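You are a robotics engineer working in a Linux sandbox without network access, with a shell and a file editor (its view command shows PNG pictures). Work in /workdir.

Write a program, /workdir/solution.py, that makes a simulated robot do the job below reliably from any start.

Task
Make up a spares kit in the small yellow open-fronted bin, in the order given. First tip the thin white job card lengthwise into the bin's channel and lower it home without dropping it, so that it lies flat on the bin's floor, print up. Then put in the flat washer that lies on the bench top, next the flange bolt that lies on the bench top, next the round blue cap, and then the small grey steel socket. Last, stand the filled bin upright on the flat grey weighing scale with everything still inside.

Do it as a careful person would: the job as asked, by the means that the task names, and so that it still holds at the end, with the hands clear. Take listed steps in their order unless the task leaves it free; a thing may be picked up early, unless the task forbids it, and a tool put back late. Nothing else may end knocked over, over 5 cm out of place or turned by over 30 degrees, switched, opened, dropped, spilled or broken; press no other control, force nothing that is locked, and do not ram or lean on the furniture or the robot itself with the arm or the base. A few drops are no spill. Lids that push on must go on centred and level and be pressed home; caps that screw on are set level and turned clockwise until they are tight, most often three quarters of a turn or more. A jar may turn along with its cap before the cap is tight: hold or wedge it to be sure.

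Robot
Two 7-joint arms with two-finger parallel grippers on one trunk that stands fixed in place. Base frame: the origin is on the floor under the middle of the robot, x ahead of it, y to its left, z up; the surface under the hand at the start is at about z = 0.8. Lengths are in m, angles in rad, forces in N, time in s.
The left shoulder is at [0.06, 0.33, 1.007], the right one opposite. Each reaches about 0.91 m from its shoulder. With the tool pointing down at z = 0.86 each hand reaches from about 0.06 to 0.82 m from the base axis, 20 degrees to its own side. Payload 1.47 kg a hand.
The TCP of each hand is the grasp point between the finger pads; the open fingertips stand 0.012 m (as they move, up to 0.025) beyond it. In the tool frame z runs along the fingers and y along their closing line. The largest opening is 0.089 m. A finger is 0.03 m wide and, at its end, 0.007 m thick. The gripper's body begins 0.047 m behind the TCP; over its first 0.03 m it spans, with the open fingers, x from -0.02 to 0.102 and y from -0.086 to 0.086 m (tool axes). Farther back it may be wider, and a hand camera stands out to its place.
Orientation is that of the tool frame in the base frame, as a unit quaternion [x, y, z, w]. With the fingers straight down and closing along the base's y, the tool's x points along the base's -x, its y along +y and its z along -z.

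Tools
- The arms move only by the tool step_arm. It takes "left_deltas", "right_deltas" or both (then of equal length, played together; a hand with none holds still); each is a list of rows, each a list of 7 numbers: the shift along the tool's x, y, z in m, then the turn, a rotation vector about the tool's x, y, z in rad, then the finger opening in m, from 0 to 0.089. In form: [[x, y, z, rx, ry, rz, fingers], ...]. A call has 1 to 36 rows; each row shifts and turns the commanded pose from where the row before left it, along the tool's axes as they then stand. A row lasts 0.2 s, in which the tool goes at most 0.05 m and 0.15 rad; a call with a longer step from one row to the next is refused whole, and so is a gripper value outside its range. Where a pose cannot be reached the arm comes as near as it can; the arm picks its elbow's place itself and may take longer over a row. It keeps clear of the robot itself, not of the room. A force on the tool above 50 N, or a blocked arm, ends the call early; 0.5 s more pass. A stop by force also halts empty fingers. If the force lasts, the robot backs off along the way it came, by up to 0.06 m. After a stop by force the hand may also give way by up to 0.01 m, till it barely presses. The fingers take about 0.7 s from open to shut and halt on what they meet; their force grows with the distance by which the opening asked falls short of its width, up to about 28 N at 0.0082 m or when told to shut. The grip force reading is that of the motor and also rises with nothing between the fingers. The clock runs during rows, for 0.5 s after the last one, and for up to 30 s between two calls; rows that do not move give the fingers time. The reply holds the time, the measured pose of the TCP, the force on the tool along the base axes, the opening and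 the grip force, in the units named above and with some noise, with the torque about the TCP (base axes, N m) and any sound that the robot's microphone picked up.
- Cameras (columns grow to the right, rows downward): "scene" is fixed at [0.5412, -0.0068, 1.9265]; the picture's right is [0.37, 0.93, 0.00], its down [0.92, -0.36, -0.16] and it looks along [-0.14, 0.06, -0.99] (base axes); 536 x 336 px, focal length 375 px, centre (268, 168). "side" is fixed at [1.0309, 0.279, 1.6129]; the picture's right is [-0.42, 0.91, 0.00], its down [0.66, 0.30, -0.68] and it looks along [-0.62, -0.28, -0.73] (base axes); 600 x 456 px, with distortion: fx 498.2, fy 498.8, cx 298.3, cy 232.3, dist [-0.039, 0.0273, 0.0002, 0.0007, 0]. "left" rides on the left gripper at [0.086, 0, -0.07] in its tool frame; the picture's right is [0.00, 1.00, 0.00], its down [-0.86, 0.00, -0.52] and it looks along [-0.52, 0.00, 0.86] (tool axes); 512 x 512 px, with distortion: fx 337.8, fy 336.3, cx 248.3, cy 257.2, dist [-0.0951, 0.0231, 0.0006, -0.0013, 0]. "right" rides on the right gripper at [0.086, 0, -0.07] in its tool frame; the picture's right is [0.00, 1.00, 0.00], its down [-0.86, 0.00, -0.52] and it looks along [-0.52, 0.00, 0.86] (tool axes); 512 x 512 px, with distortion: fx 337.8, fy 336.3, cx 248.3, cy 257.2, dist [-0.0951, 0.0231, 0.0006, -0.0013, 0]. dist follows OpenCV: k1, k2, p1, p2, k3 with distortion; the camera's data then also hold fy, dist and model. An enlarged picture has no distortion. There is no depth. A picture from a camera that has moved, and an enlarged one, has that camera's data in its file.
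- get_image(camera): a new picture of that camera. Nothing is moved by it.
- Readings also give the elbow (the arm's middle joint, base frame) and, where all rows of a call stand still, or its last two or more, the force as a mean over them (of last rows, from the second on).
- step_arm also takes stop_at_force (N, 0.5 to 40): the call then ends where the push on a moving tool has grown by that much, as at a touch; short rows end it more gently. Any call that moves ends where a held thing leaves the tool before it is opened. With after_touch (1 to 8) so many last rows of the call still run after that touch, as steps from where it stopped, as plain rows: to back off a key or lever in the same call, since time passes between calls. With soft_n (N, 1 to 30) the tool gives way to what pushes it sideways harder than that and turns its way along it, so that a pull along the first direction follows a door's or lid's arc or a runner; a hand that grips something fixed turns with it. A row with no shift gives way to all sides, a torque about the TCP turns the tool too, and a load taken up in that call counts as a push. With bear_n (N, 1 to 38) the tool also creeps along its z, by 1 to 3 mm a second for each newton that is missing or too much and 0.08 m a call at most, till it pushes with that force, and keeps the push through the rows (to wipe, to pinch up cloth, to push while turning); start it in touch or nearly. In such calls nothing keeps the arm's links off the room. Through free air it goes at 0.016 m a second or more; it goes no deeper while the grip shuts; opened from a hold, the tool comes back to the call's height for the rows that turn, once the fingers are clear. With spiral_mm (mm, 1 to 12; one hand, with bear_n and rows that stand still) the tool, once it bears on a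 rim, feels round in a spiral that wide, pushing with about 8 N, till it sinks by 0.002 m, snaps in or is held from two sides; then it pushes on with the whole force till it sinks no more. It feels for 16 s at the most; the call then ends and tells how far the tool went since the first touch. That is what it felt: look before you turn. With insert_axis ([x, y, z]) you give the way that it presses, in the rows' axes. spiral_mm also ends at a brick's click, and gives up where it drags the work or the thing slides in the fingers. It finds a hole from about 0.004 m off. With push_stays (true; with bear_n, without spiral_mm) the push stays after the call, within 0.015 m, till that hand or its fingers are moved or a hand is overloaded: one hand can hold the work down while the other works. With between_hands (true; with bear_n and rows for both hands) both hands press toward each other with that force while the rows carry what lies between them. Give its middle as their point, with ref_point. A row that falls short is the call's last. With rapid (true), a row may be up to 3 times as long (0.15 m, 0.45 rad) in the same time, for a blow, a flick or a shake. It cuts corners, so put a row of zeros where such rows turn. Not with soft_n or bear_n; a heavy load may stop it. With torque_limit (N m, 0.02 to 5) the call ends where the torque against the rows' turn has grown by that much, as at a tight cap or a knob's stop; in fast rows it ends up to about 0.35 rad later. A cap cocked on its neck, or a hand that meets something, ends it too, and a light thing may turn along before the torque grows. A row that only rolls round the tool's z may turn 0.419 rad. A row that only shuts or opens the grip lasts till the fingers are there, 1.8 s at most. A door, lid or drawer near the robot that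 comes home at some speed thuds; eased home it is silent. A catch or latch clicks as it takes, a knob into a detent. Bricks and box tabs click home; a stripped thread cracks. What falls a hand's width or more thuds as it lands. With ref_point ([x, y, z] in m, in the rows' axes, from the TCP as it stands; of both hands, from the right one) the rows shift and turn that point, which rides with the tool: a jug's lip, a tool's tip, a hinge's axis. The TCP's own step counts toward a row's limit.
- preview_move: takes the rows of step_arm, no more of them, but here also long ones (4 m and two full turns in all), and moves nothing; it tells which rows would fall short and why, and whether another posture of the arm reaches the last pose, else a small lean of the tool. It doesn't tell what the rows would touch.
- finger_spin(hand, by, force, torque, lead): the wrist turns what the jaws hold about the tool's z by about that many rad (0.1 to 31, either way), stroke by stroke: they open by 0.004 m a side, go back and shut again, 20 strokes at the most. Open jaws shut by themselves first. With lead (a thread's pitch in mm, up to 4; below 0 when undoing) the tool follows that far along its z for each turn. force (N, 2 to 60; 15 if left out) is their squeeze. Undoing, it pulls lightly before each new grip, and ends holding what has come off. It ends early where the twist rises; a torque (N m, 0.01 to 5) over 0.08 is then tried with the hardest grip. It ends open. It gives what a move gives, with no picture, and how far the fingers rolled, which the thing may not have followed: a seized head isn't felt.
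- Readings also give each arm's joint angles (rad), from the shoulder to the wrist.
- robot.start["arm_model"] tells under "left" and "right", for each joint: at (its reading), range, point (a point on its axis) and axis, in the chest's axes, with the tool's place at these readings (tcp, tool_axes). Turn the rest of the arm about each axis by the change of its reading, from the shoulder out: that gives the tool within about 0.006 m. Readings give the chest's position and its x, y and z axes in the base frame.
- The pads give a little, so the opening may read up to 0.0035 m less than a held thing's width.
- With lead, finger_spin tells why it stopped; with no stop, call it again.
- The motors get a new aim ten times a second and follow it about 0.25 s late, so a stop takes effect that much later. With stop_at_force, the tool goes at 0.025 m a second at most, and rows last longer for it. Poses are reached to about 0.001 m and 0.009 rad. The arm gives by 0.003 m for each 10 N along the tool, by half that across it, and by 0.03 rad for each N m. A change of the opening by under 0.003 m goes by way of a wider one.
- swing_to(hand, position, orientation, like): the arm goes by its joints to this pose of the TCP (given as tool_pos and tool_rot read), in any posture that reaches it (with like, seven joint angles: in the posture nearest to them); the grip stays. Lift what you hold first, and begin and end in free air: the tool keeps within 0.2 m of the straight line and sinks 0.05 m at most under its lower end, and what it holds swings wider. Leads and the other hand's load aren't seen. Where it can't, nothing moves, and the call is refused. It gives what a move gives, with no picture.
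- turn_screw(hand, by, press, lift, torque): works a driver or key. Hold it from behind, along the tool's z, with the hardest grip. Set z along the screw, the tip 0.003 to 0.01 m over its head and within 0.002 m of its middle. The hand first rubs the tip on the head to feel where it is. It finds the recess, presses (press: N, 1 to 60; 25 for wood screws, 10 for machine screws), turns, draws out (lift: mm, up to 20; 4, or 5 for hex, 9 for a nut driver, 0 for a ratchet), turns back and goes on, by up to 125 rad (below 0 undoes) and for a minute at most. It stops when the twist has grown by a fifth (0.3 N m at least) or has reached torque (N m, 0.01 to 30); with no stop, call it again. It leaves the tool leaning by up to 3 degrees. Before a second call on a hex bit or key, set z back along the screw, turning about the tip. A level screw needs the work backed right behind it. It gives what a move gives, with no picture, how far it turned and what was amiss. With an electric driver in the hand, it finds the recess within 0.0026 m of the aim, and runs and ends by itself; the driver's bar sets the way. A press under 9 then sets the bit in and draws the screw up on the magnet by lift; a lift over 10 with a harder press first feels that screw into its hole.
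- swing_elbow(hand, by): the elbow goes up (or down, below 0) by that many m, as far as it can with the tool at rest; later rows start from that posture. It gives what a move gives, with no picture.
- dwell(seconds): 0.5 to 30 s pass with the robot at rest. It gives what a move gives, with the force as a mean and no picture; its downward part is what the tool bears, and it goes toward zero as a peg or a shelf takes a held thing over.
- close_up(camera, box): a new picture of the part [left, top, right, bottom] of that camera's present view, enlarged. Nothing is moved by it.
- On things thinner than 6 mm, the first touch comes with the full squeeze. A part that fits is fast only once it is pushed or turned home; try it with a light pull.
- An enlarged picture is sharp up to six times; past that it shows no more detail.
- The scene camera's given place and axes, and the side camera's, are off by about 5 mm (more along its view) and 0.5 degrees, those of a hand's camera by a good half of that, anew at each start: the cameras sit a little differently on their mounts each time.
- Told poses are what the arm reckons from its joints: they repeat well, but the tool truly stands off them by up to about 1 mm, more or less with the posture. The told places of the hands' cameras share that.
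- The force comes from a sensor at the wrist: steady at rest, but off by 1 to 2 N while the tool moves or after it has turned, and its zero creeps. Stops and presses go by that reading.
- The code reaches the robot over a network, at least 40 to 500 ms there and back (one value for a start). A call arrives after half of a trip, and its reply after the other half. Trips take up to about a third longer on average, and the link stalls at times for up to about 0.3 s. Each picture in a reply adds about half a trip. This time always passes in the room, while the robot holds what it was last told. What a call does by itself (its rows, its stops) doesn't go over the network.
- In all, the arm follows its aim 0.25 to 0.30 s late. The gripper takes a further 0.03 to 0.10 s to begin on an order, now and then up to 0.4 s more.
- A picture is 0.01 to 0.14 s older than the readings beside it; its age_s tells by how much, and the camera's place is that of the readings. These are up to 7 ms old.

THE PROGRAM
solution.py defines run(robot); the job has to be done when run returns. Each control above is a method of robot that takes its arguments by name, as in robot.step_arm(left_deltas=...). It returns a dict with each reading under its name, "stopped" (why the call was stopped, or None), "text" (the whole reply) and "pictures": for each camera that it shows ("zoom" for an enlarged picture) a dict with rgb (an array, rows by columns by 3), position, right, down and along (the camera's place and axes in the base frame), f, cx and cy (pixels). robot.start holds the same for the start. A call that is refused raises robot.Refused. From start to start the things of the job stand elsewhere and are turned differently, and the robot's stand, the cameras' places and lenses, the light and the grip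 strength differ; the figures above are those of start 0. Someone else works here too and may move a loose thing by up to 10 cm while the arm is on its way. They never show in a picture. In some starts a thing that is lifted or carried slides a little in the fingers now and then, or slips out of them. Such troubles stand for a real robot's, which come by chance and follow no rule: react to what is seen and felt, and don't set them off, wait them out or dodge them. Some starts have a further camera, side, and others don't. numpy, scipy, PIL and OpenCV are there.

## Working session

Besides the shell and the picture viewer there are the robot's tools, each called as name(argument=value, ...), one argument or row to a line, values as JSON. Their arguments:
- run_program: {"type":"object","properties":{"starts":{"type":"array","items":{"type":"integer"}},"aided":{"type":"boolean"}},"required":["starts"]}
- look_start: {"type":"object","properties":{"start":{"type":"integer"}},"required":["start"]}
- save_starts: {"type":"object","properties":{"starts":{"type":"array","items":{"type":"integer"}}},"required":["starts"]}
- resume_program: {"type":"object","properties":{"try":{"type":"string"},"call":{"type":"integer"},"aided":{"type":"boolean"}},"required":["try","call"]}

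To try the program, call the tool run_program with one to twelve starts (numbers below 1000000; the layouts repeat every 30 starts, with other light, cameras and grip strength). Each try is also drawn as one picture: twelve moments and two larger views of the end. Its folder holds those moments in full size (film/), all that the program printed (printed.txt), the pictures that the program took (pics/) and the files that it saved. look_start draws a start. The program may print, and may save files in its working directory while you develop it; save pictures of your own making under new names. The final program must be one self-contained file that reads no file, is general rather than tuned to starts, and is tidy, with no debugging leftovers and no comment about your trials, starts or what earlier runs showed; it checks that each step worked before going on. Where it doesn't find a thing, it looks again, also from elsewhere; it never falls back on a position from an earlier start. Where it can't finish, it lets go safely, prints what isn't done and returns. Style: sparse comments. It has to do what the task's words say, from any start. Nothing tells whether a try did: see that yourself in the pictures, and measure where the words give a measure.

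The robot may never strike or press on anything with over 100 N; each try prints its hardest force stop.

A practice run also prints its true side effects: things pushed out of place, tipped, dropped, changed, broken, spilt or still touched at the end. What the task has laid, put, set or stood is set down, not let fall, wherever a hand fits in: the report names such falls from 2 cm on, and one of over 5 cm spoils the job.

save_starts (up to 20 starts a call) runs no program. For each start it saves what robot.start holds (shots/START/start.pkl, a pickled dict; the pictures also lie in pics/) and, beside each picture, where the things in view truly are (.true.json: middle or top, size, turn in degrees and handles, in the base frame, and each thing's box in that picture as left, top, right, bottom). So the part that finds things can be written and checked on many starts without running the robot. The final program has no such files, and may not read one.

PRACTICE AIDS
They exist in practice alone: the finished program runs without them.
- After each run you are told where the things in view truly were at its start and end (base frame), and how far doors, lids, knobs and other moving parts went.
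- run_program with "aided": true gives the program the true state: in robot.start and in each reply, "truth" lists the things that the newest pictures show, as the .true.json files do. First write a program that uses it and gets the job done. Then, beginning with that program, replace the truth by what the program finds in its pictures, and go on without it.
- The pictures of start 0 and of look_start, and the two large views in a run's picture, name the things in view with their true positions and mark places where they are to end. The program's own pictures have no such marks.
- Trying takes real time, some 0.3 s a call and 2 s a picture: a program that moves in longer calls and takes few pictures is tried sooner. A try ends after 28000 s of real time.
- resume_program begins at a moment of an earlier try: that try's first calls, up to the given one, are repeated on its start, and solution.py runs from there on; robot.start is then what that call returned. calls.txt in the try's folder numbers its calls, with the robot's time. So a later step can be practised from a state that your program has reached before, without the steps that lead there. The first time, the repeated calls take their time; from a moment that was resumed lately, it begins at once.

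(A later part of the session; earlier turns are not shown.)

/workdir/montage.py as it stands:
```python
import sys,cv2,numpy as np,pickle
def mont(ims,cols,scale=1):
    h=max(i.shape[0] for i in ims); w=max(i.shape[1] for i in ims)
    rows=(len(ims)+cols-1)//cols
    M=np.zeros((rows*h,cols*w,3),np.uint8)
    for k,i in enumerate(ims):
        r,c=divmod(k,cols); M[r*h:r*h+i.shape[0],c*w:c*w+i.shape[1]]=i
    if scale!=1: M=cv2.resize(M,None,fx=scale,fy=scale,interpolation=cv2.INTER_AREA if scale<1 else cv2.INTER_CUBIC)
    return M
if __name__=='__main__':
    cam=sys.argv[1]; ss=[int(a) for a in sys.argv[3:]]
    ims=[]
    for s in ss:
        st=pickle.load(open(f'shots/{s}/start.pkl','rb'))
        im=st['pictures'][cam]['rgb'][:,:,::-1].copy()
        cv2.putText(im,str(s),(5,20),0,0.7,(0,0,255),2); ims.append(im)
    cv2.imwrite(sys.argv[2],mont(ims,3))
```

```bash
cd /workdir && cat src/40_view.py src/50_find.py
```

```text
class Grid:
    """A patch of the bench as an array: rows along x, columns along y."""

    def __init__(self, low, high, cell):
        self.low, self.cell = np.array(low, float), cell
        self.shape = tuple(np.ceil((np.array(high) - self.low) / cell).astype(int))

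    def xy(self, index):
        return self.low + self.cell * np.asarray(index, float)

    def index(self, xy):
        return (np.asarray(xy)[..., :2] - self.low) / self.cell

    def centres(self):
        return self.xy(np.moveaxis(np.indices(self.shape), 0, -1))

    def lookup(self, values, xy):
        i = np.clip(np.rint(self.index(xy)).astype(int), 0, np.array(self.shape) - 1)
        return values[i[..., 0], i[..., 1]]


def blur(image, sigma):
    return cv2.GaussianBlur(np.asarray(image, np.float32), (0, 0), sigma)


def disc(radius):
    return cv2.getStructuringElement(cv2.MORPH_ELLIPSE, (2 * radius + 1,) * 2)


class View:
    """An undistorted picture from a hand's camera."""
    SIZE = 600

    def __init__(self, picture, mount, hidden):
        self.mount = mount
        self.origin = np.array(picture["position"], float)
        self.axes = Rotation.from_matrix(np.array([picture[k] for k in ("right", "down", "along")]).T).as_matrix()
        f, size = picture["f"], (self.SIZE,) * 2
        lens = np.array([[f, 0, picture["cx"]], [0, picture.get("fy", f), picture["cy"]], [0, 0, 1]])
        self.lens = np.array([[f, 0, self.SIZE / 2], [0, f, self.SIZE / 2], [0, 0, 1]])
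        u, v = cv2.initUndistortRectifyMap(lens, np.array(picture.get("dist", [0.0] * 5), float), None,
                                           self.lens, size, cv2.CV_32FC1)
        rows, columns = picture["rgb"].shape[:2]
        rgb = cv2.remap(np.ascontiguousarray(picture["rgb"]), u, v, cv2.INTER_CUBIC, borderMode=cv2.BORDER_REPLICATE)
        self.log = np.log(rgb.astype(np.float32) + 12)
        valid = ((u > 1) & (u < columns - 2) & (v > 1) & (v < 0.9 * rows))
        self.valid = valid * (1 - self.cover(hidden))
        self.tint = self.log - self.bench_colour()

    def bench_colour(self):
        """The commonest colour that is neither black nor strongly coloured."""
        colours = blur(self.log, 2)[::6, ::6][self.valid[::6, ::6] > 0]
        red, green, blue = colours.T
        dull = colours[(np.ptp(colours, axis=1) < 0.45) & (green > 3.9) & (green > red - 0.02) & (green < 5.25)]
        return np.median(dull if len(dull) > 100 else colours, axis=0)

    def foreign(self):
        """How unlike the bare bench each pixel is, from 0 to 1."""
        tint = blur(self.tint, 1)
        light = tint.mean(2)
        colour = np.linalg.norm(tint - light[..., None], axis=2)
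        return np.max([ramp(colour, 0.12, 0.22), ramp(light, 0.25, 0.45), ramp(-light, 0.45, 0.75)], axis=0)

    def matrix(self):
        axes = self.axes @ turn(self.mount[3:])
        return self.lens @ axes.T @ np.c_[np.eye(3), -self.position()]

    def position(self):
        return self.origin + self.axes @ self.mount[:3]

    def project(self, points):
        m = self.matrix()
        p = points @ m[:, :3].T + m[:, 3]
        return p[..., :2] / np.maximum(p[..., 2:], 1e-3)

    def cover(self, pieces):
        """The pixels that these convex pieces fill."""
        mask = np.zeros((self.SIZE,) * 2, np.float32)
        for pixels in map(self.project, pieces):
            cv2.fillConvexPoly(mask, cv2.convexHull(np.clip(np.rint(pixels), -9999, 9999).astype(np.int32)), 1.0)
        return mask

    def on_plane(self, pixels, height):
        rays = np.insert(pixels, 2, 1.0, axis=-1) @ np.linalg.inv(self.matrix()[:, :3]).T
        eye = self.position()
        return eye + rays * (BENCH + height - eye[2]) / rays[..., 2:]

    def top(self, image, grid, height=0.0, pose=(0.0, 0.0, 0.0)):
        """The image as it lies on the level plane at this height; the grid is in the frame of a thing at `pose`."""
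        along_y, along_x = rz(pose[2]).T[[1, 0]] * grid.cell
        plane = np.r_[np.c_[along_y, along_x, place(pose, [*grid.low, height])], [[0, 0, 1]]]
        return cv2.warpPerspective(image, self.matrix() @ plane, grid.shape[::-1],
                                   flags=cv2.INTER_LINEAR | cv2.WARP_INVERSE_MAP)


def finger_outlines(opening):
    """Generous corner points of both fingers in the tool frame."""
    tip = tip_reach(opening)
    section = [(-0.004, tip + 0.005), (0.012, tip + 0.005), (0.021, tip - 0.012), (0.052, -0.035), (-0.006, -0.035)]
    return np.array([[(x, side * (opening / 2 + y), z) for x in (-0.02, 0.02) for y, z in section]
                     for side in (-1, 1)])


def calibrate(views, edge):
    """Correct the cameras' mounts until the bench's texture agrees between the pictures."""
    grid = Grid((edge + 0.01, -0.65), (edge + 0.55, 0.75), 0.00125)
    mounts = list({id(v.mount): v.mount for v in views}.values())
    textures = []
    for view in views:
        bare = view.valid * (1 - cv2.dilate(cv2.morphologyEx(view.foreign(), cv2.MORPH_OPEN, disc(2)), disc(5)))
        light = view.tint.mean(2)
        detail = blur(light, 1.2) - blur(light * bare, 8) / (blur(bare, 8) + 1e-3)
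        textures.append((np.clip(detail, -0.08, 0.08) * bare, bare))
    for reach in (14, 5):
        tops = [[v.top(image, grid) for image in pair] for v, pair in zip(views, textures)]
        links = []
        for a, b in itertools.combinations(range(len(views)), 2):
            cells = matching_patches(tops[a], tops[b], reach)
            if len(cells):
                pixels = [views[i].project(np.insert(grid.xy(c), 2, BENCH, axis=1)) for i, c in zip((a, b), cells)]
                links.append((views[a], views[b], *pixels))

        def gaps(values):
            for mount, part in zip(mounts, values.reshape(-1, 6)):
                mount[:] = part
            apart = [(a.on_plane(p, 0) - b.on_plane(q, 0))[:, :2].ravel() for a, b, p, q in links]
            return np.concatenate(apart + [0.03 * values])

        gaps(least_squares(gaps, np.concatenate(mounts), loss="cauchy", f_scale=0.0001 * reach, x_scale=0.01).x)


def matching_patches(first, second, reach, half=24):
    """Cells of the first top view, and where the same texture lies in the second."""
    both = cv2.blur(first[1] * second[1], (2 * half + 1,) * 2)
    found, wide = [], half + reach
    for i, j in np.argwhere(both[wide:-wide:2 * half, wide:-wide:2 * half] > 0.8) * 2 * half + wide:
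        score = cv2.matchTemplate(second[0][i - wide:i + wide + 1, j - wide:j + wide + 1],
                                  first[0][i - half:i + half + 1, j - half:j + half + 1], cv2.TM_CCOEFF_NORMED)
        peak = np.unravel_index(score.argmax(), score.shape)
        if score.max() > 0.45 and 0 < min(peak) and max(peak) < 2 * reach:
            found.append([(i, j), np.array([i, j]) + summit(score, peak) - reach])
    return np.array(found, float).transpose(1, 0, 2) if found else []


def summit(score, peak):
    """The place of a peak between the cells."""
    fine = np.array(peak, float)
    for axis, step in enumerate(np.eye(score.ndim, dtype=int)):
        if 0 < peak[axis] < score.shape[axis] - 1:
            before, middle, after = (score[tuple(peak + k * step)] for k in (-1, 0, 1))
            fine[axis] += np.clip(0.5 * (after - before) / (2 * middle - before - after + 1e-9), -1, 1)
    return fine


def whiteness(view):
    return ramp(view.tint.min(2), 0.2, 0.45)


def yellowness(view):
    red, green, blue = np.moveaxis(np.exp(view.tint), 2, 0)
    return ramp((red - blue) / (red + 0.5), 0.1, 0.7)


def blueness(view):
    return ramp(view.tint[..., 2] - view.tint[..., 0], 0.25, 0.65)


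def mosaic(views, feature, grid, height):
    """The mean of a feature over all views of each cell."""
    total = sum(v.top(feature(v) * v.valid, grid, height) for v in views)
    return total / np.maximum(sum(v.top(v.valid, grid, height) for v in views), 0.5)


def edge_field(views, grid, height):
    """Edges on a level plane, as vectors of twice their angle, so that their sign doesn't count."""
    total, weight = np.zeros((*grid.shape, 2), np.float32), np.zeros(grid.shape, np.float32)
    for view in views:
        seen = cv2.erode(view.top(view.valid, grid, height), disc(2))
        if seen.any():
            top = view.top(blur(view.tint, 0.8), grid, height)
            gx, gy = (cv2.Sobel(top, cv2.CV_32F, 1 - i, i, scale=0.000125 / grid.cell) for i in (1, 0))
            field = np.stack([(gx * gx - gy * gy).mean(2), 2 * (gx * gy).mean(2)], 2)
            total += field * (seen / ((gx * gx + gy * gy).mean(2) + 0.02 ** 2))[..., None]
            weight += seen
    return total / np.maximum(weight, 0.5)[..., None]


def box_distance(xy, half, corner=0.0):
    out = np.abs(xy) - np.array(half) + corner
    return np.linalg.norm(np.maximum(out, 0), axis=-1) + np.minimum(out.max(-1), 0) - corner


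def stencil(shape, yaw, grid, reach):
    """The signed distance to a shape's outline, on cells around its middle."""
    steps = np.arange(-int(reach / grid.cell), int(reach / grid.cell) + 1) * grid.cell
    return shape(np.stack(np.meshgrid(steps, steps, indexing="ij"), -1) @ rz(yaw)[:2, :2])


def correlate(image, kernel):
    return cv2.filter2D(image, -1, kernel.astype(np.float32), borderType=cv2.BORDER_CONSTANT)


def area_score(image, distance, rim):
    inside, around = distance < 0, (distance > 0.001) & (distance < rim)
    return correlate(image, inside / inside.sum() - around / around.sum())


def edge_score(field, distance, grid):
    gx, gy = np.gradient(distance / grid.cell)
    line = np.exp(-(distance / grid.cell) ** 2)
    line /= line.sum()
    return correlate(field[..., 0], line * (gx * gx - gy * gy)) + correlate(field[..., 1], line * 2 * gx * gy)


def best_match(score_at, yaws, grid, allowed):
    """The pose (x, y, yaw) that ranks highest, with the cells weighted by `allowed`, and its score."""
    matches = []
    for yaw in yaws:
        score = score_at(yaw)
        rank = np.where(allowed > 0, score * allowed, -1)
        peak = np.unravel_index(rank.argmax(), score.shape)
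        matches.append((rank[peak], np.r_[grid.xy(summit(score, peak)), yaw], min(score[peak], 4 * rank[peak])))
    return max(matches, key=lambda m: m[0])[1:]


def fit_outline(views, feature, pieces, values, reaches=(12, 6, 3), hold=0.0):
    """Move a shape of convex pieces until its outline lies where the feature falls off.

    Gives the shape's new values and the share of its visible outline that was found."""
    images = [blur(feature(v), 0.7) for v in views]
    first = values = np.array(values, float)
    share = 0.0
    for reach in reaches:
        marks, count = [], 0
        for view, image in zip(views, images):
            start, end, points, found = outline_marks(view, image, pieces(values), reach)
            marks.append((view, start[found], end[found], points[found]))
            count += len(found)
        if sum(len(m[1]) for m in marks) < 12:
            return values, 0.0

        def gaps(trial):
            out, corners = [], pieces(trial).reshape(-1, 3)
            for view, start, end, points in marks:
                pixels = view.project(corners)
                along, off = unit(pixels[end] - pixels[start]), points - pixels[start]
                out.append(along[:, 0] * off[:, 1] - along[:, 1] * off[:, 0])
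            return np.concatenate(out + [hold * (trial - first)])

        values = least_squares(gaps, values, loss="cauchy", f_scale=reach / 4, x_scale=0.01).x
        share = np.count_nonzero(np.abs(gaps(values)[:-len(values)]) < 1.5) / count
    return values, share


def outline_marks(view, image, pieces, reach):
    """Along the visible outline: the corners of each point's side, the nearby edge, and whether there is one."""
    pixels = view.project(pieces).reshape(-1, 2)
    sides = []
    for piece in np.arange(len(pixels)).reshape(len(pieces), -1):
        hull = piece[cv2.convexHull(pixels[piece].astype(np.float32), returnPoints=False).ravel()]
        for a, b in zip(hull, np.roll(hull, -1)):
            count = int(min(np.linalg.norm(pixels[b] - pixels[a]) / 5, 150))
            sides += [(a, b, (i + 0.5) / count) for i in range(count)]
    start, end, part = np.array(sides).reshape(-1, 3).T
    start, end = start.astype(int), end.astype(int)
    outward = unit(pixels[end] - pixels[start])[:, ::-1] * [1, -1]
    points = pixels[start] + part[:, None] * (pixels[end] - pixels[start])
    steps = np.arange(-reach - 1.5, reach + 2, 0.5)
    probes = (points[:, None] + steps[:, None] * outward[:, None]).T[::-1]
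    seen = ndimage.map_coordinates(view.valid, probes, order=0).min(0, initial=1) > 0
    seen &= ndimage.map_coordinates(view.cover(pieces), (points + 2 * outward).T[::-1], order=0) == 0
    profile = ndimage.map_coordinates(image, probes[..., seen], order=1)
    fall = (profile[:-6] - profile[6:]) * (1 - 0.3 * np.abs(steps[3:-3, None]) / reach)
    weight = np.maximum(fall - 0.7 * fall.max(0), 0) * (np.abs(np.arange(len(fall))[:, None] - fall.argmax(0)) < 5)
    offset = steps[3:-3] @ weight / (weight.sum(0) + 1e-9)
    return start[seen], end[seen], points[seen] + offset[:, None] * outward[seen], fall.max(0) > 0.15


def find_edge(views):
    """The x of the bench's front edge."""
    grid = Grid((0.1, -0.35), (0.7, 0.6), 0.001)

    def bench_side(view):
        return np.maximum(view.foreign(), ramp(view.tint[..., 0] - view.tint[..., 1], 0.05, 0.12))

    share = np.median(mosaic([v for v in views if v.position()[0] > 0.4], bench_side, grid, 0.0), axis=1)
    fall = np.convolve(share, np.r_[-np.ones(20), 0, np.ones(20)] / 20, "same")
    fall[:21] = fall[-21:] = 0
    if fall.max() < 0.4:
        raise Failed("the bench's edge can't be seen")
    return float(grid.xy(fall.argmax())[0])


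def rectangle(half, height=0.0):
    return np.array([(x * half[0], y * half[1], height) for x, y in ((-1, -1), (1, -1), (1, 1), (-1, 1))])


def prism(profile, left, right):
    """A side profile of the bin, drawn out from x = left to right within its sloping sides."""
    return [(np.clip(x, -0.051 - 0.03 * z, 0.051 + 0.03 * z), y, z) for x in (left, right) for y, z in profile]


CARD_CORNERS = rectangle((CARD_L / 2, CARD_W / 2))[None]
BIN_PROFILE = [(0.0848, 0.074), (-0.064, 0.074), (-0.083, 0.036), (-0.074, 0.003), (0.0795, 0.003)]
BIN_PIECES = np.array([
    prism(BIN_PROFILE, -0.0532, -0.045), prism(BIN_PROFILE, 0.045, 0.0532),
    prism([(0.0848, 0.074), (0.0, 0.06), (-0.083, 0.035), (-0.074, 0.003), (0.0795, 0.003)], -0.051, 0.051)])


def paper(view):
    return np.exp(view.tint[..., 2])


def card_shape(xy):
    return box_distance(xy, (CARD_L / 2, CARD_W / 2))


def bin_shape(xy):
    return box_distance(xy, BIN_HALF + 0.005)


def scale_shape(xy):
    return box_distance(xy, SCALE_HALF - 0.001, 0.018)


def bolt_shape(xy):
    """A bolt along x, its head towards +x."""
    return np.minimum(box_distance(xy, (0.0245, 0.005)), box_distance(xy - [0.018, 0], (0.0065, 0.0095), 0.004))


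def round_shape(radius):
    return lambda xy: np.linalg.norm(xy, axis=-1) - radius


SHAPES = {"card": (card_shape, 0.001), "bin": (bin_shape, BIN_RIM), "scale": (scale_shape, 0.021),
          "washer": (round_shape(0.014), 0.002), "bolt": (bolt_shape, 0.019),
          "cap": (round_shape(0.014), 0.016), "socket": (round_shape(0.0095), 0.028)}
RINGS = {"washer": (0.0135, 0.0053), "socket": (0.0093, 0.0066)}


def fit_card(views, pose):
    return fit_outline(views, paper, lambda p: place(p, CARD_CORNERS), pose, (10, 5, 3))


def find_card(views, grid, allowed, edge):
    known = mosaic(views, lambda view: 1.0, grid, 0.0) * (grid.centres()[..., 0] > edge + 0.003)
    image = mosaic(views, whiteness, grid, 0.0) * known

    def score_at(yaw):
        distance = stencil(card_shape, yaw, grid, 0.09)
        inside, around = (correlate(image, part) / np.maximum(correlate(known, part), 0.5 * part.sum())
                          for part in (distance < 0, (distance > 0.001) & (distance < 0.012)))
        return inside - around

    pose, score = best_match(score_at, np.radians(np.arange(-90, 90, 4)), grid, allowed)
    pose, share = fit_card(views, pose)
    return pose, score * ramp(share, 0.3, 0.6)


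def fit_bin(views, pose, height=0.0, reaches=(20, 12, 6, 3)):
    return fit_outline(views, yellowness, lambda p: place(p, BIN_PIECES + height * UP), pose, reaches)


def find_bin(views, grid, allowed, last, height):
    image = np.uint8(mosaic(views, yellowness, grid, height + 0.055) > 0.5)
    patches = cv2.morphologyEx(image, cv2.MORPH_OPEN, disc(1))
    for outline in cv2.findContours(patches, cv2.RETR_LIST, cv2.CHAIN_APPROX_SIMPLE)[0]:
        cv2.fillConvexPoly(image, cv2.convexHull(outline), 1)
    pose, score = best_match(lambda yaw: area_score(np.float32(image), stencil(bin_shape, yaw, grid, 0.125), 0.02),
                             np.radians(np.arange(0, 180, 6)), grid, allowed)
    guesses = [pose, pose + [0, 0, np.pi]]
    if last is not None and np.linalg.norm((last - pose)[:2]) < 0.025:
        guesses.append(last)
    fits = [fit_bin(views, guess, height) for guess in guesses]
    pose, share = max(fits, key=lambda f: f[1] + (0 if last is None else 0.1 * np.cos(f[0][2] - last[2])))
    return pose, share * ramp(score, 0.1, 0.3)


def find_scale(views, grid, allowed):
    field = edge_field(views, grid, SCALE_TOP)
    return best_match(lambda yaw: edge_score(field, stencil(scale_shape, yaw, grid, 0.145), grid),
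                      np.radians(np.arange(0, 180, 2)), grid, allowed)


def visible_scale(view, pose):
    """How well the part of the scale's outline that is in the picture matches."""
    grid = Grid(pose[:2] - 0.15, pose[:2] + 0.15, 0.002)
    distance = stencil(scale_shape, pose[2], grid, 0.145)
    seen = cv2.erode(view.top(view.valid, grid, SCALE_TOP), disc(2))
    share = correlate(seen, (np.abs(distance) < 0.002) / np.count_nonzero(np.abs(distance) < 0.002))
    score = edge_score(edge_field([view], grid, SCALE_TOP), distance, grid) / np.maximum(share, 0.1)
    return score[np.linalg.norm(grid.centres() - pose[:2], axis=-1) < 0.008].max()


def find_round(name, views, grid, allowed, floor):
    if name == "cap":
        image = mosaic(views, blueness, grid, floor + 0.011)
        score = area_score(image, stencil(round_shape(0.0145), 0, grid, 0.026), 0.01)
    else:
        field = edge_field(views, grid, floor + SHAPES[name][1])
        rim, hole = (edge_score(field, stencil(round_shape(r), 0, grid, 0.018), grid) for r in RINGS[name])
        score = 0.65 * rim + 0.35 * hole
    return best_match(lambda yaw: score, [0.0], grid, allowed)


def glitter(view):
    light = blur(view.tint.mean(2), 0.6)
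    return np.clip(7 * blur(np.abs(light - blur(light, 2.5)), 1), 0, 1)


def shine(view):
    light = view.tint.mean(2)
    return ramp(blur(light, 1) - blur(light, 6), 0.0, 0.15)


def find_bolt(views, grid, allowed, floor):
    """A patch of fine detail of the bolt's shape, with a bright ridge along it and calm beyond its ends."""
    detail, ridge = mosaic(views, glitter, grid, floor + 0.008), mosaic(views, shine, grid, floor + 0.009)

    def score_at(yaw):
        def part(centre, half):
            return stencil(lambda xy: box_distance(xy - centre, half), yaw, grid, 0.042)

        def mean(image, distance):
            return correlate(image, (distance < 0) / np.count_nonzero(distance < 0))

        beyond = np.maximum(*(mean(detail, part((x, 0), (0.003, 0.012))) for x in (-0.034, 0.034)))
        core = part((-0.006, 0), (0.018, 0.003))
        return (area_score(detail, stencil(bolt_shape, yaw, grid, 0.042) - 0.0015, 0.008)
                + 0.5 * area_score(ridge, core, 0.005) - 0.5 * beyond)

    pose, _ = best_match(score_at, np.radians(np.arange(0, 360, 15)), grid, allowed)
    close = np.linalg.norm(grid.centres() - pose[:2], axis=-1) < 0.01
    return best_match(score_at, pose[2] + np.radians(np.arange(-10, 11, 2.5)), grid, allowed * close)


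def find_lying_socket(views, grid, allowed, floor):
    def sparkle(view):
        return cv2.morphologyEx(ramp(glitter(view), 0.2, 0.6), cv2.MORPH_CLOSE, disc(3))

    def score_at(yaw):
        return area_score(image, stencil(lambda xy: box_distance(xy, (0.0155, 0.0105)), yaw, grid, 0.028), 0.008)

    image = 0.87 * mosaic(views, sparkle, grid, floor + 0.009)
    return best_match(score_at, np.radians(np.arange(0, 180, 10)), grid, allowed)


def floor_picture(view, pose, height):
    """The floor of the bin as seen from above, in the bin's own frame."""
    return view.top(blur(view.log, 0.7), Grid((-0.04, -0.07), (0.04, 0.072), 0.001), height + BIN_FLOOR, pose)


def print_contrast(floor):
    """How much the darkest marks on the card stand out from the paper round them."""
    light = floor[8:-8, 26:-8, 2]
    return np.percentile(cv2.morphologyEx(light, cv2.MORPH_BLACKHAT, disc(3)), 97)


def novelty(before, after):
    """How markedly a patch of the floor's picture has changed."""
    after = after - np.median(after - before, axis=(0, 1))
    change = np.maximum(after - cv2.dilate(before, disc(1)), cv2.erode(before, disc(1)) - after).max(2)
    return blur(ramp(change, 0.04, 0.15), 7).max()


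def clutter_heights(views, grid):
    """How high things may stand on each cell, given where the pictures show bare bench."""
    bare = [v.valid * (cv2.morphologyEx(v.foreign(), cv2.MORPH_CLOSE, disc(3)) < 0.4) for v in views]
    solid, heights = np.ones(grid.shape, bool), np.zeros(grid.shape, np.float32)
    for level in np.arange(0.004, 0.2, 0.01):
        solid &= np.max([v.top(b, grid, level) for v, b in zip(views, bare)], axis=0) < 0.7
        heights[solid] = level + 0.008
    return heights
```

```bash
cd /workdir && cat dev_tail.py x2.py build.sh chk.sh lib.py; ls runs | tail -20
```

```text
np.set_printoptions(precision=4, suppress=True, linewidth=200)
import pickle, traceback
_J = {}
def debug(*a):
    if a[0] in ("spot", "still"):
        a = (a[0], a[1], "far" if a[0] == "spot" and not a[2] else "", "" if a[4] > SIGHTING[a[1]] else "NO", np.round(a[3], 3), round(float(a[4]), 2), _err(a[1], a[3]))
    arm = _J['job'].arms[0]
    line = " ".join(str(x) for x in [f"[{arm.robot.calls}]", *[np.round(x, 4) if isinstance(x, (float, np.floating, np.ndarray)) else x for x in a]])
    _print("   #", line, file=open("log.txt", "a"))
    if a[0] in ("REFUSED", "!"): _print(line)
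_print = print
def print(*a, **k):
    if k: return _print(*a, **k)
    debug("!", *a)
def _wrap(cls, name, show=lambda self, a, r: a):
    f = getattr(cls, name)
    def g(self, *a, **k):
        r = f(self, *a, **k)
        out = show(self, a, r)
        if out is not None: debug(name, *out)
        return r
    setattr(cls, name, g)
_init = Job.__init__
def _i(self, robot):
    _init(self, robot); _J["job"] = self
Job.__init__ = _i
_wrap(Job, "drag_card", lambda s, a, r: (s.active.hand, a[1]))
_wrap(Job, "turn_card", lambda s, a, r: (s.active.hand, a[1], a[2], s.bench.poses["card"]))
_wrap(Job, "carry_bin", lambda s, a, r: (s.active.hand, s.bench.poses["bin"]))
class _Proxy:
    def __init__(self, robot, calls=0):
        self._r, self.calls, self.start, self.Refused = robot, calls, dict(robot.start), robot.Refused
    def __getattr__(self, name):
        f = getattr(self._r, name)
        def g(**k):
            try: out = f(**k)
            except self.Refused as e:
                debug("REFUSED", name, str(e)[:200]); raise
            self.calls += 1
            if name != "get_image":
                h = k.get("hand") or [x[:-7] for x in k if x.endswith("_deltas")][0]
                rot = Rotation.from_quat(out[h + "_tool_rot"]).as_matrix()
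                print(self.calls, f"{out['t']:.0f}", name[:8], h[0], len(k.get(h + "_deltas", [])), np.round(out[h + "_tool_pos"], 4), f"y{np.degrees(yaw_and_lean(rot)[0]):.0f}", np.round(out[h + "_joint angles"], 2), np.round(out[h + "_contact_force"], 1), out[h + "_grip_width"], out[h + "_grip_force"], {a: b for a, b in k.items() if a in ("bear_n", "stop_at_force")} or "", (out["stopped"] or "")[:60], "".join(l for l in out["text"].split("\n") if "sound" in l or "heard" in l), file=open("log.txt", "a"))
            return out
        return g
def _state(job):
    r = job.arms[0].robot
    b = job.bench
    return dict(start={k: r.start[k] for k in ("arm_model", "chest axes", "chest position")},
                arms=[(a.opening, a.load and tuple(a.load), a.mount.copy()) for a in job.arms], active=job.active and job.active.hand,
                bench=dict(edge=b.edge, poses=dict(b.poses), clutter=b.clutter.astype(np.float16), handled=set(b.handled)), calls=r.calls)
def _restore(robot, path):
    s = pickle.load(open(path, "rb"))
    r = _Proxy(robot, s["calls"]); r.start.update(s["start"])
    job = Job(r)
    for a, (o, h, m) in zip(job.arms, s["arms"]):
        a.opening, a.load, a.mount = o, h and Load(*h), m
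        if a.hand == s["active"]: job.active = a
    b = job.bench; b.handled = s["bench"].get("handled", set())
    b.edge, b.poses, b.clutter = s["bench"]["edge"], s["bench"]["poses"], s["bench"]["clutter"].astype(np.float32)
    return job
def _checkpoint(name):
    f = getattr(Job, name)
    def g(self, *a, **k):
        s = _state(self)
        pickle.dump(s, open(f"state{s['calls']}.pkl", "wb"))
        debug("@", s["calls"], name, *[x for x in a if isinstance(x, str)])
        return f(self, *a, **k)
    setattr(Job, name, g)
for _n in ("put_card", "put_part", "weigh"): _checkpoint(_n)
_run = run
def run(robot):
    _run(_Proxy(robot))

_NAMES = {"job card": "card", "small bolt bin": "bin", "washer": "washer", "flange bolt": "bolt", "new breather cap": "cap", "socket": "socket", "bench scale": "scale"}
_LOOKS, _TRUTH = [], {}
_look0 = Arm.look
def _look(self, *a, **k):
    got = {}
    f = self.robot.get_image
    def g(**kk):
        got.update(f(**kk)); return got
    self.robot.get_image = g
    for _ in range(1): v = _look0(self, *a, **k)
    del self.robot.get_image
    for t in got.get("truth") or []:
        if t["name"] in _NAMES and "centre" in t:
            n = _NAMES[t["name"]]; old = _TRUTH.get(n); _TRUTH[n] = t
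            if old and np.linalg.norm(np.subtract(old["centre"], t["centre"])) > 0.008: debug("  ~", n, old["centre"], "->", t["centre"], t["yaw"], t["tilt"])
    _LOOKS.append(dict(hand=self.hand, pose=self.pose(), opening=float(self.read("grip_width")), mount=self.mount, truth=dict(_TRUTH), calls=self.robot.calls, load=self.load and tuple(self.load), pic={k: v for k, v in got["pictures"][self.hand].items() if k != "rgb"}))
    pickle.dump(_LOOKS, open("looks.pkl", "wb"))
    return v
Arm.look = _look
def _err(name, pose):
    t = _TRUTH.get(name)
    if not t: return ""
    c = np.array(t["centre"][:2]); yaw = np.radians(t["yaw"])
    if name == "bin": c = c + rz(yaw)[:2, :2] @ [0, 0.002]
    per = {"card": np.pi, "scale": np.pi, "bin": 2 * np.pi, "bolt": 2 * np.pi}.get(name)
    return "err " + str(np.round(1000 * (pose[:2] - c)).astype(int)) + (f" {np.degrees(wrap(pose[2] - yaw - (name == 'bolt') * np.pi / 2, per)):.0f}d" if per else "")

def run(robot):
    job = _restore(robot, "/workdir/runs/031_start56/state115.pkl")
    name = "washer"
    pos, rot = pick_poses(name, job.locate(name))
    arm = job.active
    i0 = int(arm.joints.strain(pos, rot).argmin())
    def truth():
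        t = [x for x in arm.robot.get_image(camera=arm.hand)["truth"] if x["name"] == "washer"]
        return t and (t[0]["centre"], t[0]["yaw"], t[0]["tilt"])
    for k, extra in enumerate((0.007, 0.007, 0.007, 0.007, 0.009, 0.009, 0.009)):
        pos, rot = pick_poses(name, job.bench.poses[name])
        i = (i0 + 2 * k) % 24
        try:
            job.pick_up(arm, name, pos[i], rot[i])
        except Retry as e:
            print("retry", e); job.let_go(); job.locate(name, [arm]); continue
        a = f"w{arm.read('grip_width'):.4f} g{arm.read('grip_force'):.1f} o{arm.opening:.4f}"
        load = arm.load
        arm.grip(min(arm.opening - 0.0031, arm.read("grip_width") - extra - 0.001), 6)
        b = f"w{arm.read('grip_width'):.4f} g{arm.read('grip_force'):.1f} o{arm.opening:.4f}"
        arm.shift(UP * 0.01, 0.01); arm.send(arm.still(20)); arm.shift(-UP * 0.01, 0.01)
        print(k, a, "->", b, "->", f"w{arm.read('grip_width'):.4f} g{arm.read('grip_force'):.1f}", truth())
        arm.lower(pos[i] - UP * 0.004, rot[i], 2.0, 0.0015)
        arm.grip(0.042, 2); arm.rise(BENCH + 0.125)
        job.bench.spot(name, [arm.look()], job.bench.poses[name], 0.03)
#!/bin/bash
cd /workdir
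if [ "$1" = final ]; then cat src/*.py | grep -v '^ *debug(' > solution.py; else cat src/*.py dev_tail.py $1 > solution.py; fi
python3 -m py_compile solution.py
#!/bin/bash
for d in runs/$1*; do echo "${d#runs/} carry:$(grep -c carry_bin $d/log.txt) drag:$(grep -c drag_card $d/log.txt) turn:$(grep -c turn_card $d/log.txt) |" $(grep "set at\|held 0" $d/log.txt | awk '{printf "%.1f ", $NF*1000}') '| nov' $(grep novelty $d/log.txt | awk '{printf "%.2f ", $NF}') '|' $(grep "card in bin" $d/log.txt | sed 's/.*card in bin//' | tr -d '[]' | awk '{printf "(%.0f %.2f s%.2f) ", $2*1000, $4, $5}'); grep " NO " $d/log.txt | awk '{ for(i=1;i<=NF;i++) if($i=="err") s=$(i-1); if (!($3=="still" && $4=="bin" && s>0.45)) print}' | cut -c4-100 | head -${2:-3}; done
import glob
exec(compile("".join(open(f).read() for f in sorted(glob.glob('/workdir/src/*.py'))),'solution','exec'))
def debug(*a): pass
from data import load
from montage import mont
def views_of(d,tag=None,mounts=None):
    return [View(v['pic'],mounts[v['hand']],finger_outlines(v['opening']) @ v['pose'][1].T + v['pose'][0]) for v in d['data'] if tag is None or v['tag']==tag]
def rgb(v): return np.clip(np.exp(v.log)-12,0,255).astype(np.uint8)[:,:,::-1].copy()
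import pickle, os
def looks(run):
    L = pickle.load(open(f'/workdir/runs/{run}/looks.pkl','rb'))
    fs = [f for f in sorted(glob.glob(f'/workdir/runs/{run}/pics/*.png')) if not os.path.basename(f).startswith('000')]
    import json
    P = [np.array(json.load(open(f[:-4]+'.json'))['position']) for f in fs]
    k = 0
    for l in L:
        while np.abs(P[k]-np.array(l['pic']['position'])).max() > 2e-4: k += 1
        l['file'] = fs[k]; k += 1
    return L
def view(l, past=True):
    return View(dict(l['pic'], rgb=cv2.imread(l['file'])[:,:,::-1]), l['mount'], [p @ l['pose'][1].T + l['pose'][0] for p in [*finger_outlines(l['opening'])] + ([l['load'][2 if np.ndim(l['load'][1]) == 0 else 1]] if l.get('load') and past else [])])
def true_pose(l, name):
    t = l['truth'][name]; c = np.array(t['centre'][:2]); yaw = np.radians(t['yaw'])
    if name == 'bin': c = c + rz(yaw)[:2,:2] @ [0,0.002]
    return np.r_[c, yaw + (name=='bolt')*np.pi/2]
031_start105
031_start106
031_start55
031_start56
031_start57
031_start58
031_start60
031_start89
032_start56
033_start56
034_start102
034_start55
034_start56
034_start58
035_start105
035_start107
035_start108
035_start36
035_start58
035_start89
```

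```bash
cd /workdir && for s in 105 36 58 89 107 108; do echo "== $s"; awk '/@ .* put_part washer/{f=1} /@ .* put_part bolt/{f=0} f' runs/035_start$s/log.txt | grep -E "bear_n|washer held|Trying|@" | sed -E 's/\[[-0-9. ]+\] (y[-0-9]+) \[[-0-9. ]+\]/\1/' | cut -c1-130 | head -24; done
```

```text
== 105
   # [123] @ 123 put_part washer
142 312 step_arm l 3 y150 [-1.3  0.3  3.5] 0.0415 0.1 {'bear_n': 3}  
143 314 step_arm l 5 y150 [0.8 0.1 3. ] 0.0293 2.4 {'bear_n': 3}  
144 316 step_arm l 5 y150 [0.7 0.  3.5] 0.0293 9.8 {'bear_n': 3}  
154 332 step_arm l 3 y-180 [-1.1  0.4  3.8] 0.0427 1.2 {'bear_n': 3}  
155 334 step_arm l 5 y180 [-1.2  0.8  4.4] 0.0283 1.6 {'bear_n': 3}  
156 336 step_arm l 5 y180 [-0.1  0.7  2.9] 0.0283 6.8 {'bear_n': 3}  
   # [159] washer held 0.018
   # [160] ! Trying again: the fingers missed the washer.
   # [161] @ 161 put_part washer
174 365 step_arm l 3 y-180 [-1.2  0.3  3.5] 0.0425 0.6 {'bear_n': 3}  
175 367 step_arm l 5 y-180 [1.1 0.2 3. ] 0.0283 0.0 {'bear_n': 3}  
176 369 step_arm l 5 y-180 [ 1.4 -0.1  3.5] 0.0283 6.7 {'bear_n': 3}  
186 385 step_arm l 3 y-150 [-1.2  0.7  3.6] 0.042 0.2 {'bear_n': 3}  
187 387 step_arm l 5 y-150 [-0.6  0.5  2.4] 0.0295 3.4 {'bear_n': 3}  
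188 388 step_arm l 5 y-150 [0.2 0.1 2.8] 0.0293 9.8 {'bear_n': 3}  
   # [191] washer held 0.0175
   # [192] ! Trying again: the fingers missed the washer.
   # [193] @ 193 put_part washer
206 417 step_arm l 3 y-180 [-1.6  0.5  3.9] 0.042 1.2 {'bear_n': 3}  
207 419 step_arm l 5 y-180 [ 0.8 -0.4  3.9] 0.0283 0.3 {'bear_n': 3}  
208 421 step_arm l 5 y-180 [ 1.1 -0.3  2.7] 0.0283 6.8 {'bear_n': 3}  
218 436 step_arm l 3 y-150 [-1.   0.2  3.6] 0.042 1.0 {'bear_n': 3}  
219 438 step_arm l 5 y-150 [-0.1  1.2  2.6] 0.0293 2.2 {'bear_n': 3}  
== 36
   # [128] @ 128 put_part washer
143 286 step_arm l 3 y-0 [-1.4  0.8  3.9] 0.0419 0.1 {'bear_n': 3}  
144 288 step_arm l 5 y-0 [-0.6  1.7  4.9] 0.029 3.3 {'bear_n': 3}  
145 290 step_arm l 5 y-0 [0.8 0.1 3.6] 0.0287 5.9 {'bear_n': 3}  
155 306 step_arm l 3 y30 [-1.4  1.   3.9] 0.0416 0.7 {'bear_n': 3}  
156 308 step_arm l 5 y30 [-0.2  0.3  2.9] 0.0287 1.4 {'bear_n': 3}  
157 309 step_arm l 5 y30 [-0.1  0.4  2.8] 0.0287 5.8 {'bear_n': 3}  
   # [160] washer held 0.0172
   # [161] ! Trying again: the fingers missed the washer.
   # [162] @ 162 put_part washer
176 336 step_arm l 3 y-0 [-1.6  1.1  4.5] 0.0422 0.0 {'bear_n': 3}  
177 338 step_arm l 5 y-0 [ 1.  -0.8  3. ] 0.029 2.7 {'bear_n': 3}  
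178 340 step_arm l 5 y-0 [0.2 0.4 3.7] 0.029 8.5 {'bear_n': 3}  
189 356 step_arm l 3 y30 [-1.4  1.2  4.3] 0.0416 0.2 {'bear_n': 3}  
190 358 step_arm l 5 y30 [ 1.7 -0.6  2.5] 0.0284 2.0 {'bear_n': 3}  
191 360 step_arm l 5 y30 [0.5 0.  3.2] 0.0284 6.2 {'bear_n': 3}  
   # [194] washer held 0.0182
   # [195] ! Trying again: the fingers missed the washer.
   # [196] @ 196 put_part washer
210 387 step_arm l 3 y-0 [-1.3  0.4  4.3] 0.0422 1.1 {'bear_n': 3}  
211 389 step_arm l 5 y-0 [ 0.  -0.3  3. ] 0.029 1.9 {'bear_n': 3}  
212 391 step_arm l 5 y-0 [-0.1  0.2  3.2] 0.029 8.7 {'bear_n': 3}  
223 407 step_arm l 3 y30 [-1.3  0.5  4. ] 0.0419 0.6 {'bear_n': 3}  
224 409 step_arm l 5 y30 [0.  0.4 3.4] 0.0284 1.3 {'bear_n': 3}  
== 58
   # [147] @ 147 put_part washer
165 353 step_arm l 3 y-0 [-0.9  0.9  3.9] 0.042 1.0 {'bear_n': 3}  
166 355 step_arm l 5 y-0 [-0.5  1.   5. ] 0.0296 3.0 {'bear_n': 3}  
167 356 step_arm l 5 y-0 [0.  0.1 2.7] 0.0296 10.1 {'bear_n': 3}  
178 374 step_arm l 3 y30 [-0.8  1.   3.7] 0.042 0.1 {'bear_n': 3}  
179 376 step_arm l 5 y30 [-0.4  0.4  2.9] 0.0281 0.2 {'bear_n': 3}  
180 378 step_arm l 5 y30 [-0.3  0.4  2.8] 0.0261 1.8 {'bear_n': 3}  
181 380 step_arm l 5 y30 [-0.3  0.3  2.8] 0.0261 7.8 {'bear_n': 3}  
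   # [183] washer held 0.0261
== 89
   # [141] @ 141 put_part washer
157 350 step_arm l 3 y90 [-0.4 -0.6  3.3] 0.042 0.7 {'bear_n': 3}  
158 352 step_arm l 5 y90 [-1.3  0.2  3. ] 0.0295 2.6 {'bear_n': 3}  
159 354 step_arm l 5 y90 [-1.6  0.1  3.2] 0.0295 13.0 {'bear_n': 3}  
169 372 step_arm l 3 y120 [-2.2  0.1  5.3] 0.042 0.9 {'bear_n': 3}  
170 375 step_arm l 5 y120 [-0.7 -0.5  3.3] 0.0307 2.8 {'bear_n': 3}  
171 376 step_arm l 5 y120 [-0.8 -0.1  3.3] 0.0268 0.5 {'bear_n': 3}  
172 378 step_arm l 5 y120 [-0.6 -0.1  3.2] 0.026 7.6 {'bear_n': 3}  
   # [174] washer held 0.026
== 107
   # [104] @ 104 put_part washer
120 252 step_arm l 3 y105 [-1.3  1.1  3.9] 0.0419 0.3 {'bear_n': 3}  
121 254 step_arm l 5 y105 [ 0.  -1.4  3.8] 0.0301 3.4 {'bear_n': 3}  
122 256 step_arm l 5 y105 [-0.4 -0.6  2.9] 0.0301 9.8 {'bear_n': 3}  
132 272 step_arm l 3 y135 [-0.9  0.7  3.6] 0.0425 0.1 {'bear_n': 3}  
133 274 step_arm l 5 y135 [ 0.5 -1.3  2.4] 0.0281 0.6 {'bear_n': 3}  
134 276 step_arm l 5 y135 [-0.6 -0.2  4.3] 0.0259 1.7 {'bear_n': 3}  
135 278 step_arm l 5 y135 [ 0.2 -0.7  2.8] 0.0259 5.5 {'bear_n': 3}  
   # [137] washer held 0.0259
== 108
   # [149] @ 149 put_part washer
164 341 step_arm l 3 y60 [-0.4 -1.   3.8] 0.0419 0.1 {'bear_n': 3}  
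165 343 step_arm l 5 y60 [-0.5  0.1  2.8] 0.0301 4.0 {'bear_n': 3}  
166 345 step_arm l 5 y60 [-0.1 -0.3  3.2] 0.0301 10.2 {'bear_n': 3}  
176 361 step_arm l 3 y90 [-0.9  0.2  3.1] 0.0419 0.0 {'bear_n': 3}  
177 362 step_arm l 5 y90 [ 1.2 -1.1  2.8] 0.0281 0.0 {'bear_n': 3}  
178 364 step_arm l 5 y90 [-0.4  0.1  3.4] 0.0259 2.8 {'bear_n': 3}  
179 366 step_arm l 5 y90 [-0.5  0.   3.1] 0.0259 5.1 {'bear_n': 3}  
   # [181] washer held 0.0259
```

```bash
cd /workdir && cat ed.py; ls runs/031_start105; cat runs/031_start105/printed.txt | tail -20; grep -n "washer\|slip" runs/031_start105/log.txt | head -30; cat t4.py; cat x3.py
```

```text
def sub(p, pairs):
    p = '/workdir/' + p
    s=open(p).read()
    for a,b in pairs:
        assert s.count(a)==1, (p, a, s.count(a))
        s=s.replace(a,b)
    open(p,'w').write(s)
def between(p, a, b, new):
    """replace from the start of a up to (not including) b"""
    p = '/workdir/' + p
    s=open(p).read()
    assert s.count(a)==1, (a, s.count(a))
    i=s.index(a); j=len(s) if b is None else s.index(b, i+len(a))
    open(p,'w').write(s[:i]+new+s[j:])
calls.txt
film
film.png
log.txt
looks.pkl
pics
printed.txt
solution.py
state130.pkl
state155.pkl
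state36.pkl
[154] ! Trying again: the washer slipped out of the fingers.
[268] ! Stopped: can't find the washer. Not done: the washer, the bolt, the cap, the socket, weighing the bin.
30:   # [36] spot washer far  [0.579 0.166 0.   ] 0.8 err [-2  1]
139:   # [130] @ 130 put_part washer
143:   # [134] spot washer   [0.581 0.164 0.   ] 0.63 err [ 0 -1]
151:   # [142] still washer   [0.58  0.164 0.   ] 0.82 err [-1 -1]
158:   # [148] washer held 0.03
162:   # [152]   ~ washer [0.581, 0.165, 0.801] -> [0.602, -0.061, 0.989] 161.0 12
166:   # [154] ! Trying again: the washer slipped out of the fingers.
168:   # [155] @ 155 put_part washer
171:   # [158]   ~ washer [0.602, -0.061, 0.989] -> [0.579, -0.121, 0.805] 107.0 0
172:   # [158] spot washer  NO [ 0.529 -0.165  0.   ] -4.0 err [-50 -44]
173:   # [158] spot washer  NO [ 0.481 -0.064  0.   ] 0.36 err [-98  57]
181:   # [167] spot washer  NO [ 0.48  -0.066  0.   ] 0.24 err [-99  55]
206:   # [199] spot washer far NO [0.542 0.245 0.   ] 0.26 err [-37 366]
236:   # [234] spot washer far NO [ 0.478 -0.064  0.   ] 0.26 err [-101   57]
265:   # [268] spot washer far NO [0.546 0.25  0.   ] 0.3 err [-33 371]
268:   # [268] ! Stopped: can't find the washer. Not done: the washer, the bolt, the cap, the socket, weighing the bin.
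import sys, re
from lib import *
# top views of the bin floor at the looks that follow each placement
def bin_top(v, pose, floor=0.0, cell=0.0005, h=0.005):
    xs, ys = np.arange(-0.055,0.055,cell), np.arange(-0.09,0.09,cell)
    P = np.stack(np.meshgrid(xs, ys[::-1]), -1); P = np.concatenate([P, np.full(P.shape[:2]+(1,), h+floor)], -1)
    px = v.project(place(pose, P.reshape(-1,3))).reshape(*P.shape[:2],2).astype(np.float32)
    return cv2.remap(rgb(v), px[...,0], px[...,1], cv2.INTER_CUBIC)
if __name__ == '__main__':
    ims=[]
    for run in sys.argv[1:]:
        L = looks(run); log = open(f'runs/{run}/log.txt').read()
        marks = [int(m) for m in re.findall(r'@ (\d+) (?:put_part|weigh)', log)]
        for m in marks[:5]:
            l = [l for l in L if l['calls']<=m][-1]
            im = bin_top(view(l), true_pose(l,'bin')); cv2.putText(im, f"{run[9:]}:{l['calls']}", (5,15), 0, 0.5, (0,0,255), 1); ims.append(im)
    cv2.imwrite('v/a.png', mont(ims, 10, 0.9))

def run(robot):
    job = Job(_Proxy(robot))
    job.find_all()
    bench = job.bench
    for name in ("socket", "cap", "bolt", "socket"):
        try:
            if _TRUTH[name]["tilt"] > 20 and name != "bolt": continue
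            pos, rot = pick_poses(name, job.locate(name))
            room = bench.room(without=[name])
            costs = [a.joints.strain(pos, rot) + hand_crowding(room, pos, rot, 0.04) + a.twist(pos, rot) for a in job.arms]
            a, i = np.unravel_index(np.argmin(costs), np.shape(costs)); arm = job.arms[a]
            job.pick_up(arm, name, pos[i], rot[i]); arm.rise()
            here, frame = arm.pose()
            ends = here + rz(np.arange(16) * np.pi / 8)[:, :, 0] * 0.12
            mid = at((ends + here) / 2, 0); far = at(ends, 0)
            c = -np.minimum(room(mid), room(far)) * 20 + arm.joints.strain(ends, frame) + 5 * ramp(ends[:, 0] - bench.edge, 0.15, 0.05)
            rows = arm.rows([(ends[c.argmin()], frame)], 0.035, 0.1)
            for r in rows[1:]: r[6] = GRIPS[name].width + 0.02
            arm.load = None
            arm.send(rows); arm.send(arm.still(10))
            rel = arm.pose()[0]
            bench.poses[name] = np.r_[rel[:2], 0]
            v = job.look_at(name, 0.36); t = _TRUTH[name]
            print(name, "from", np.round(here, 3), "let go near", np.round(rel, 3), "->", t["centre"], t["yaw"], t["tilt"], "dist", round(float(np.linalg.norm(np.subtract(t["centre"][:2], rel[:2]))), 3))
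            bench.poses[name] = np.r_[t["centre"][:2], 0]
            v = job.look_at(name, 0.21, None, [v]); job.look_at(name, 0.21, None, [v]); t = _TRUTH[name]
            print("   later", t["centre"], t["yaw"], t["tilt"])
        except (Retry, Failed) as e:
            print(name, e); job.let_go()
```

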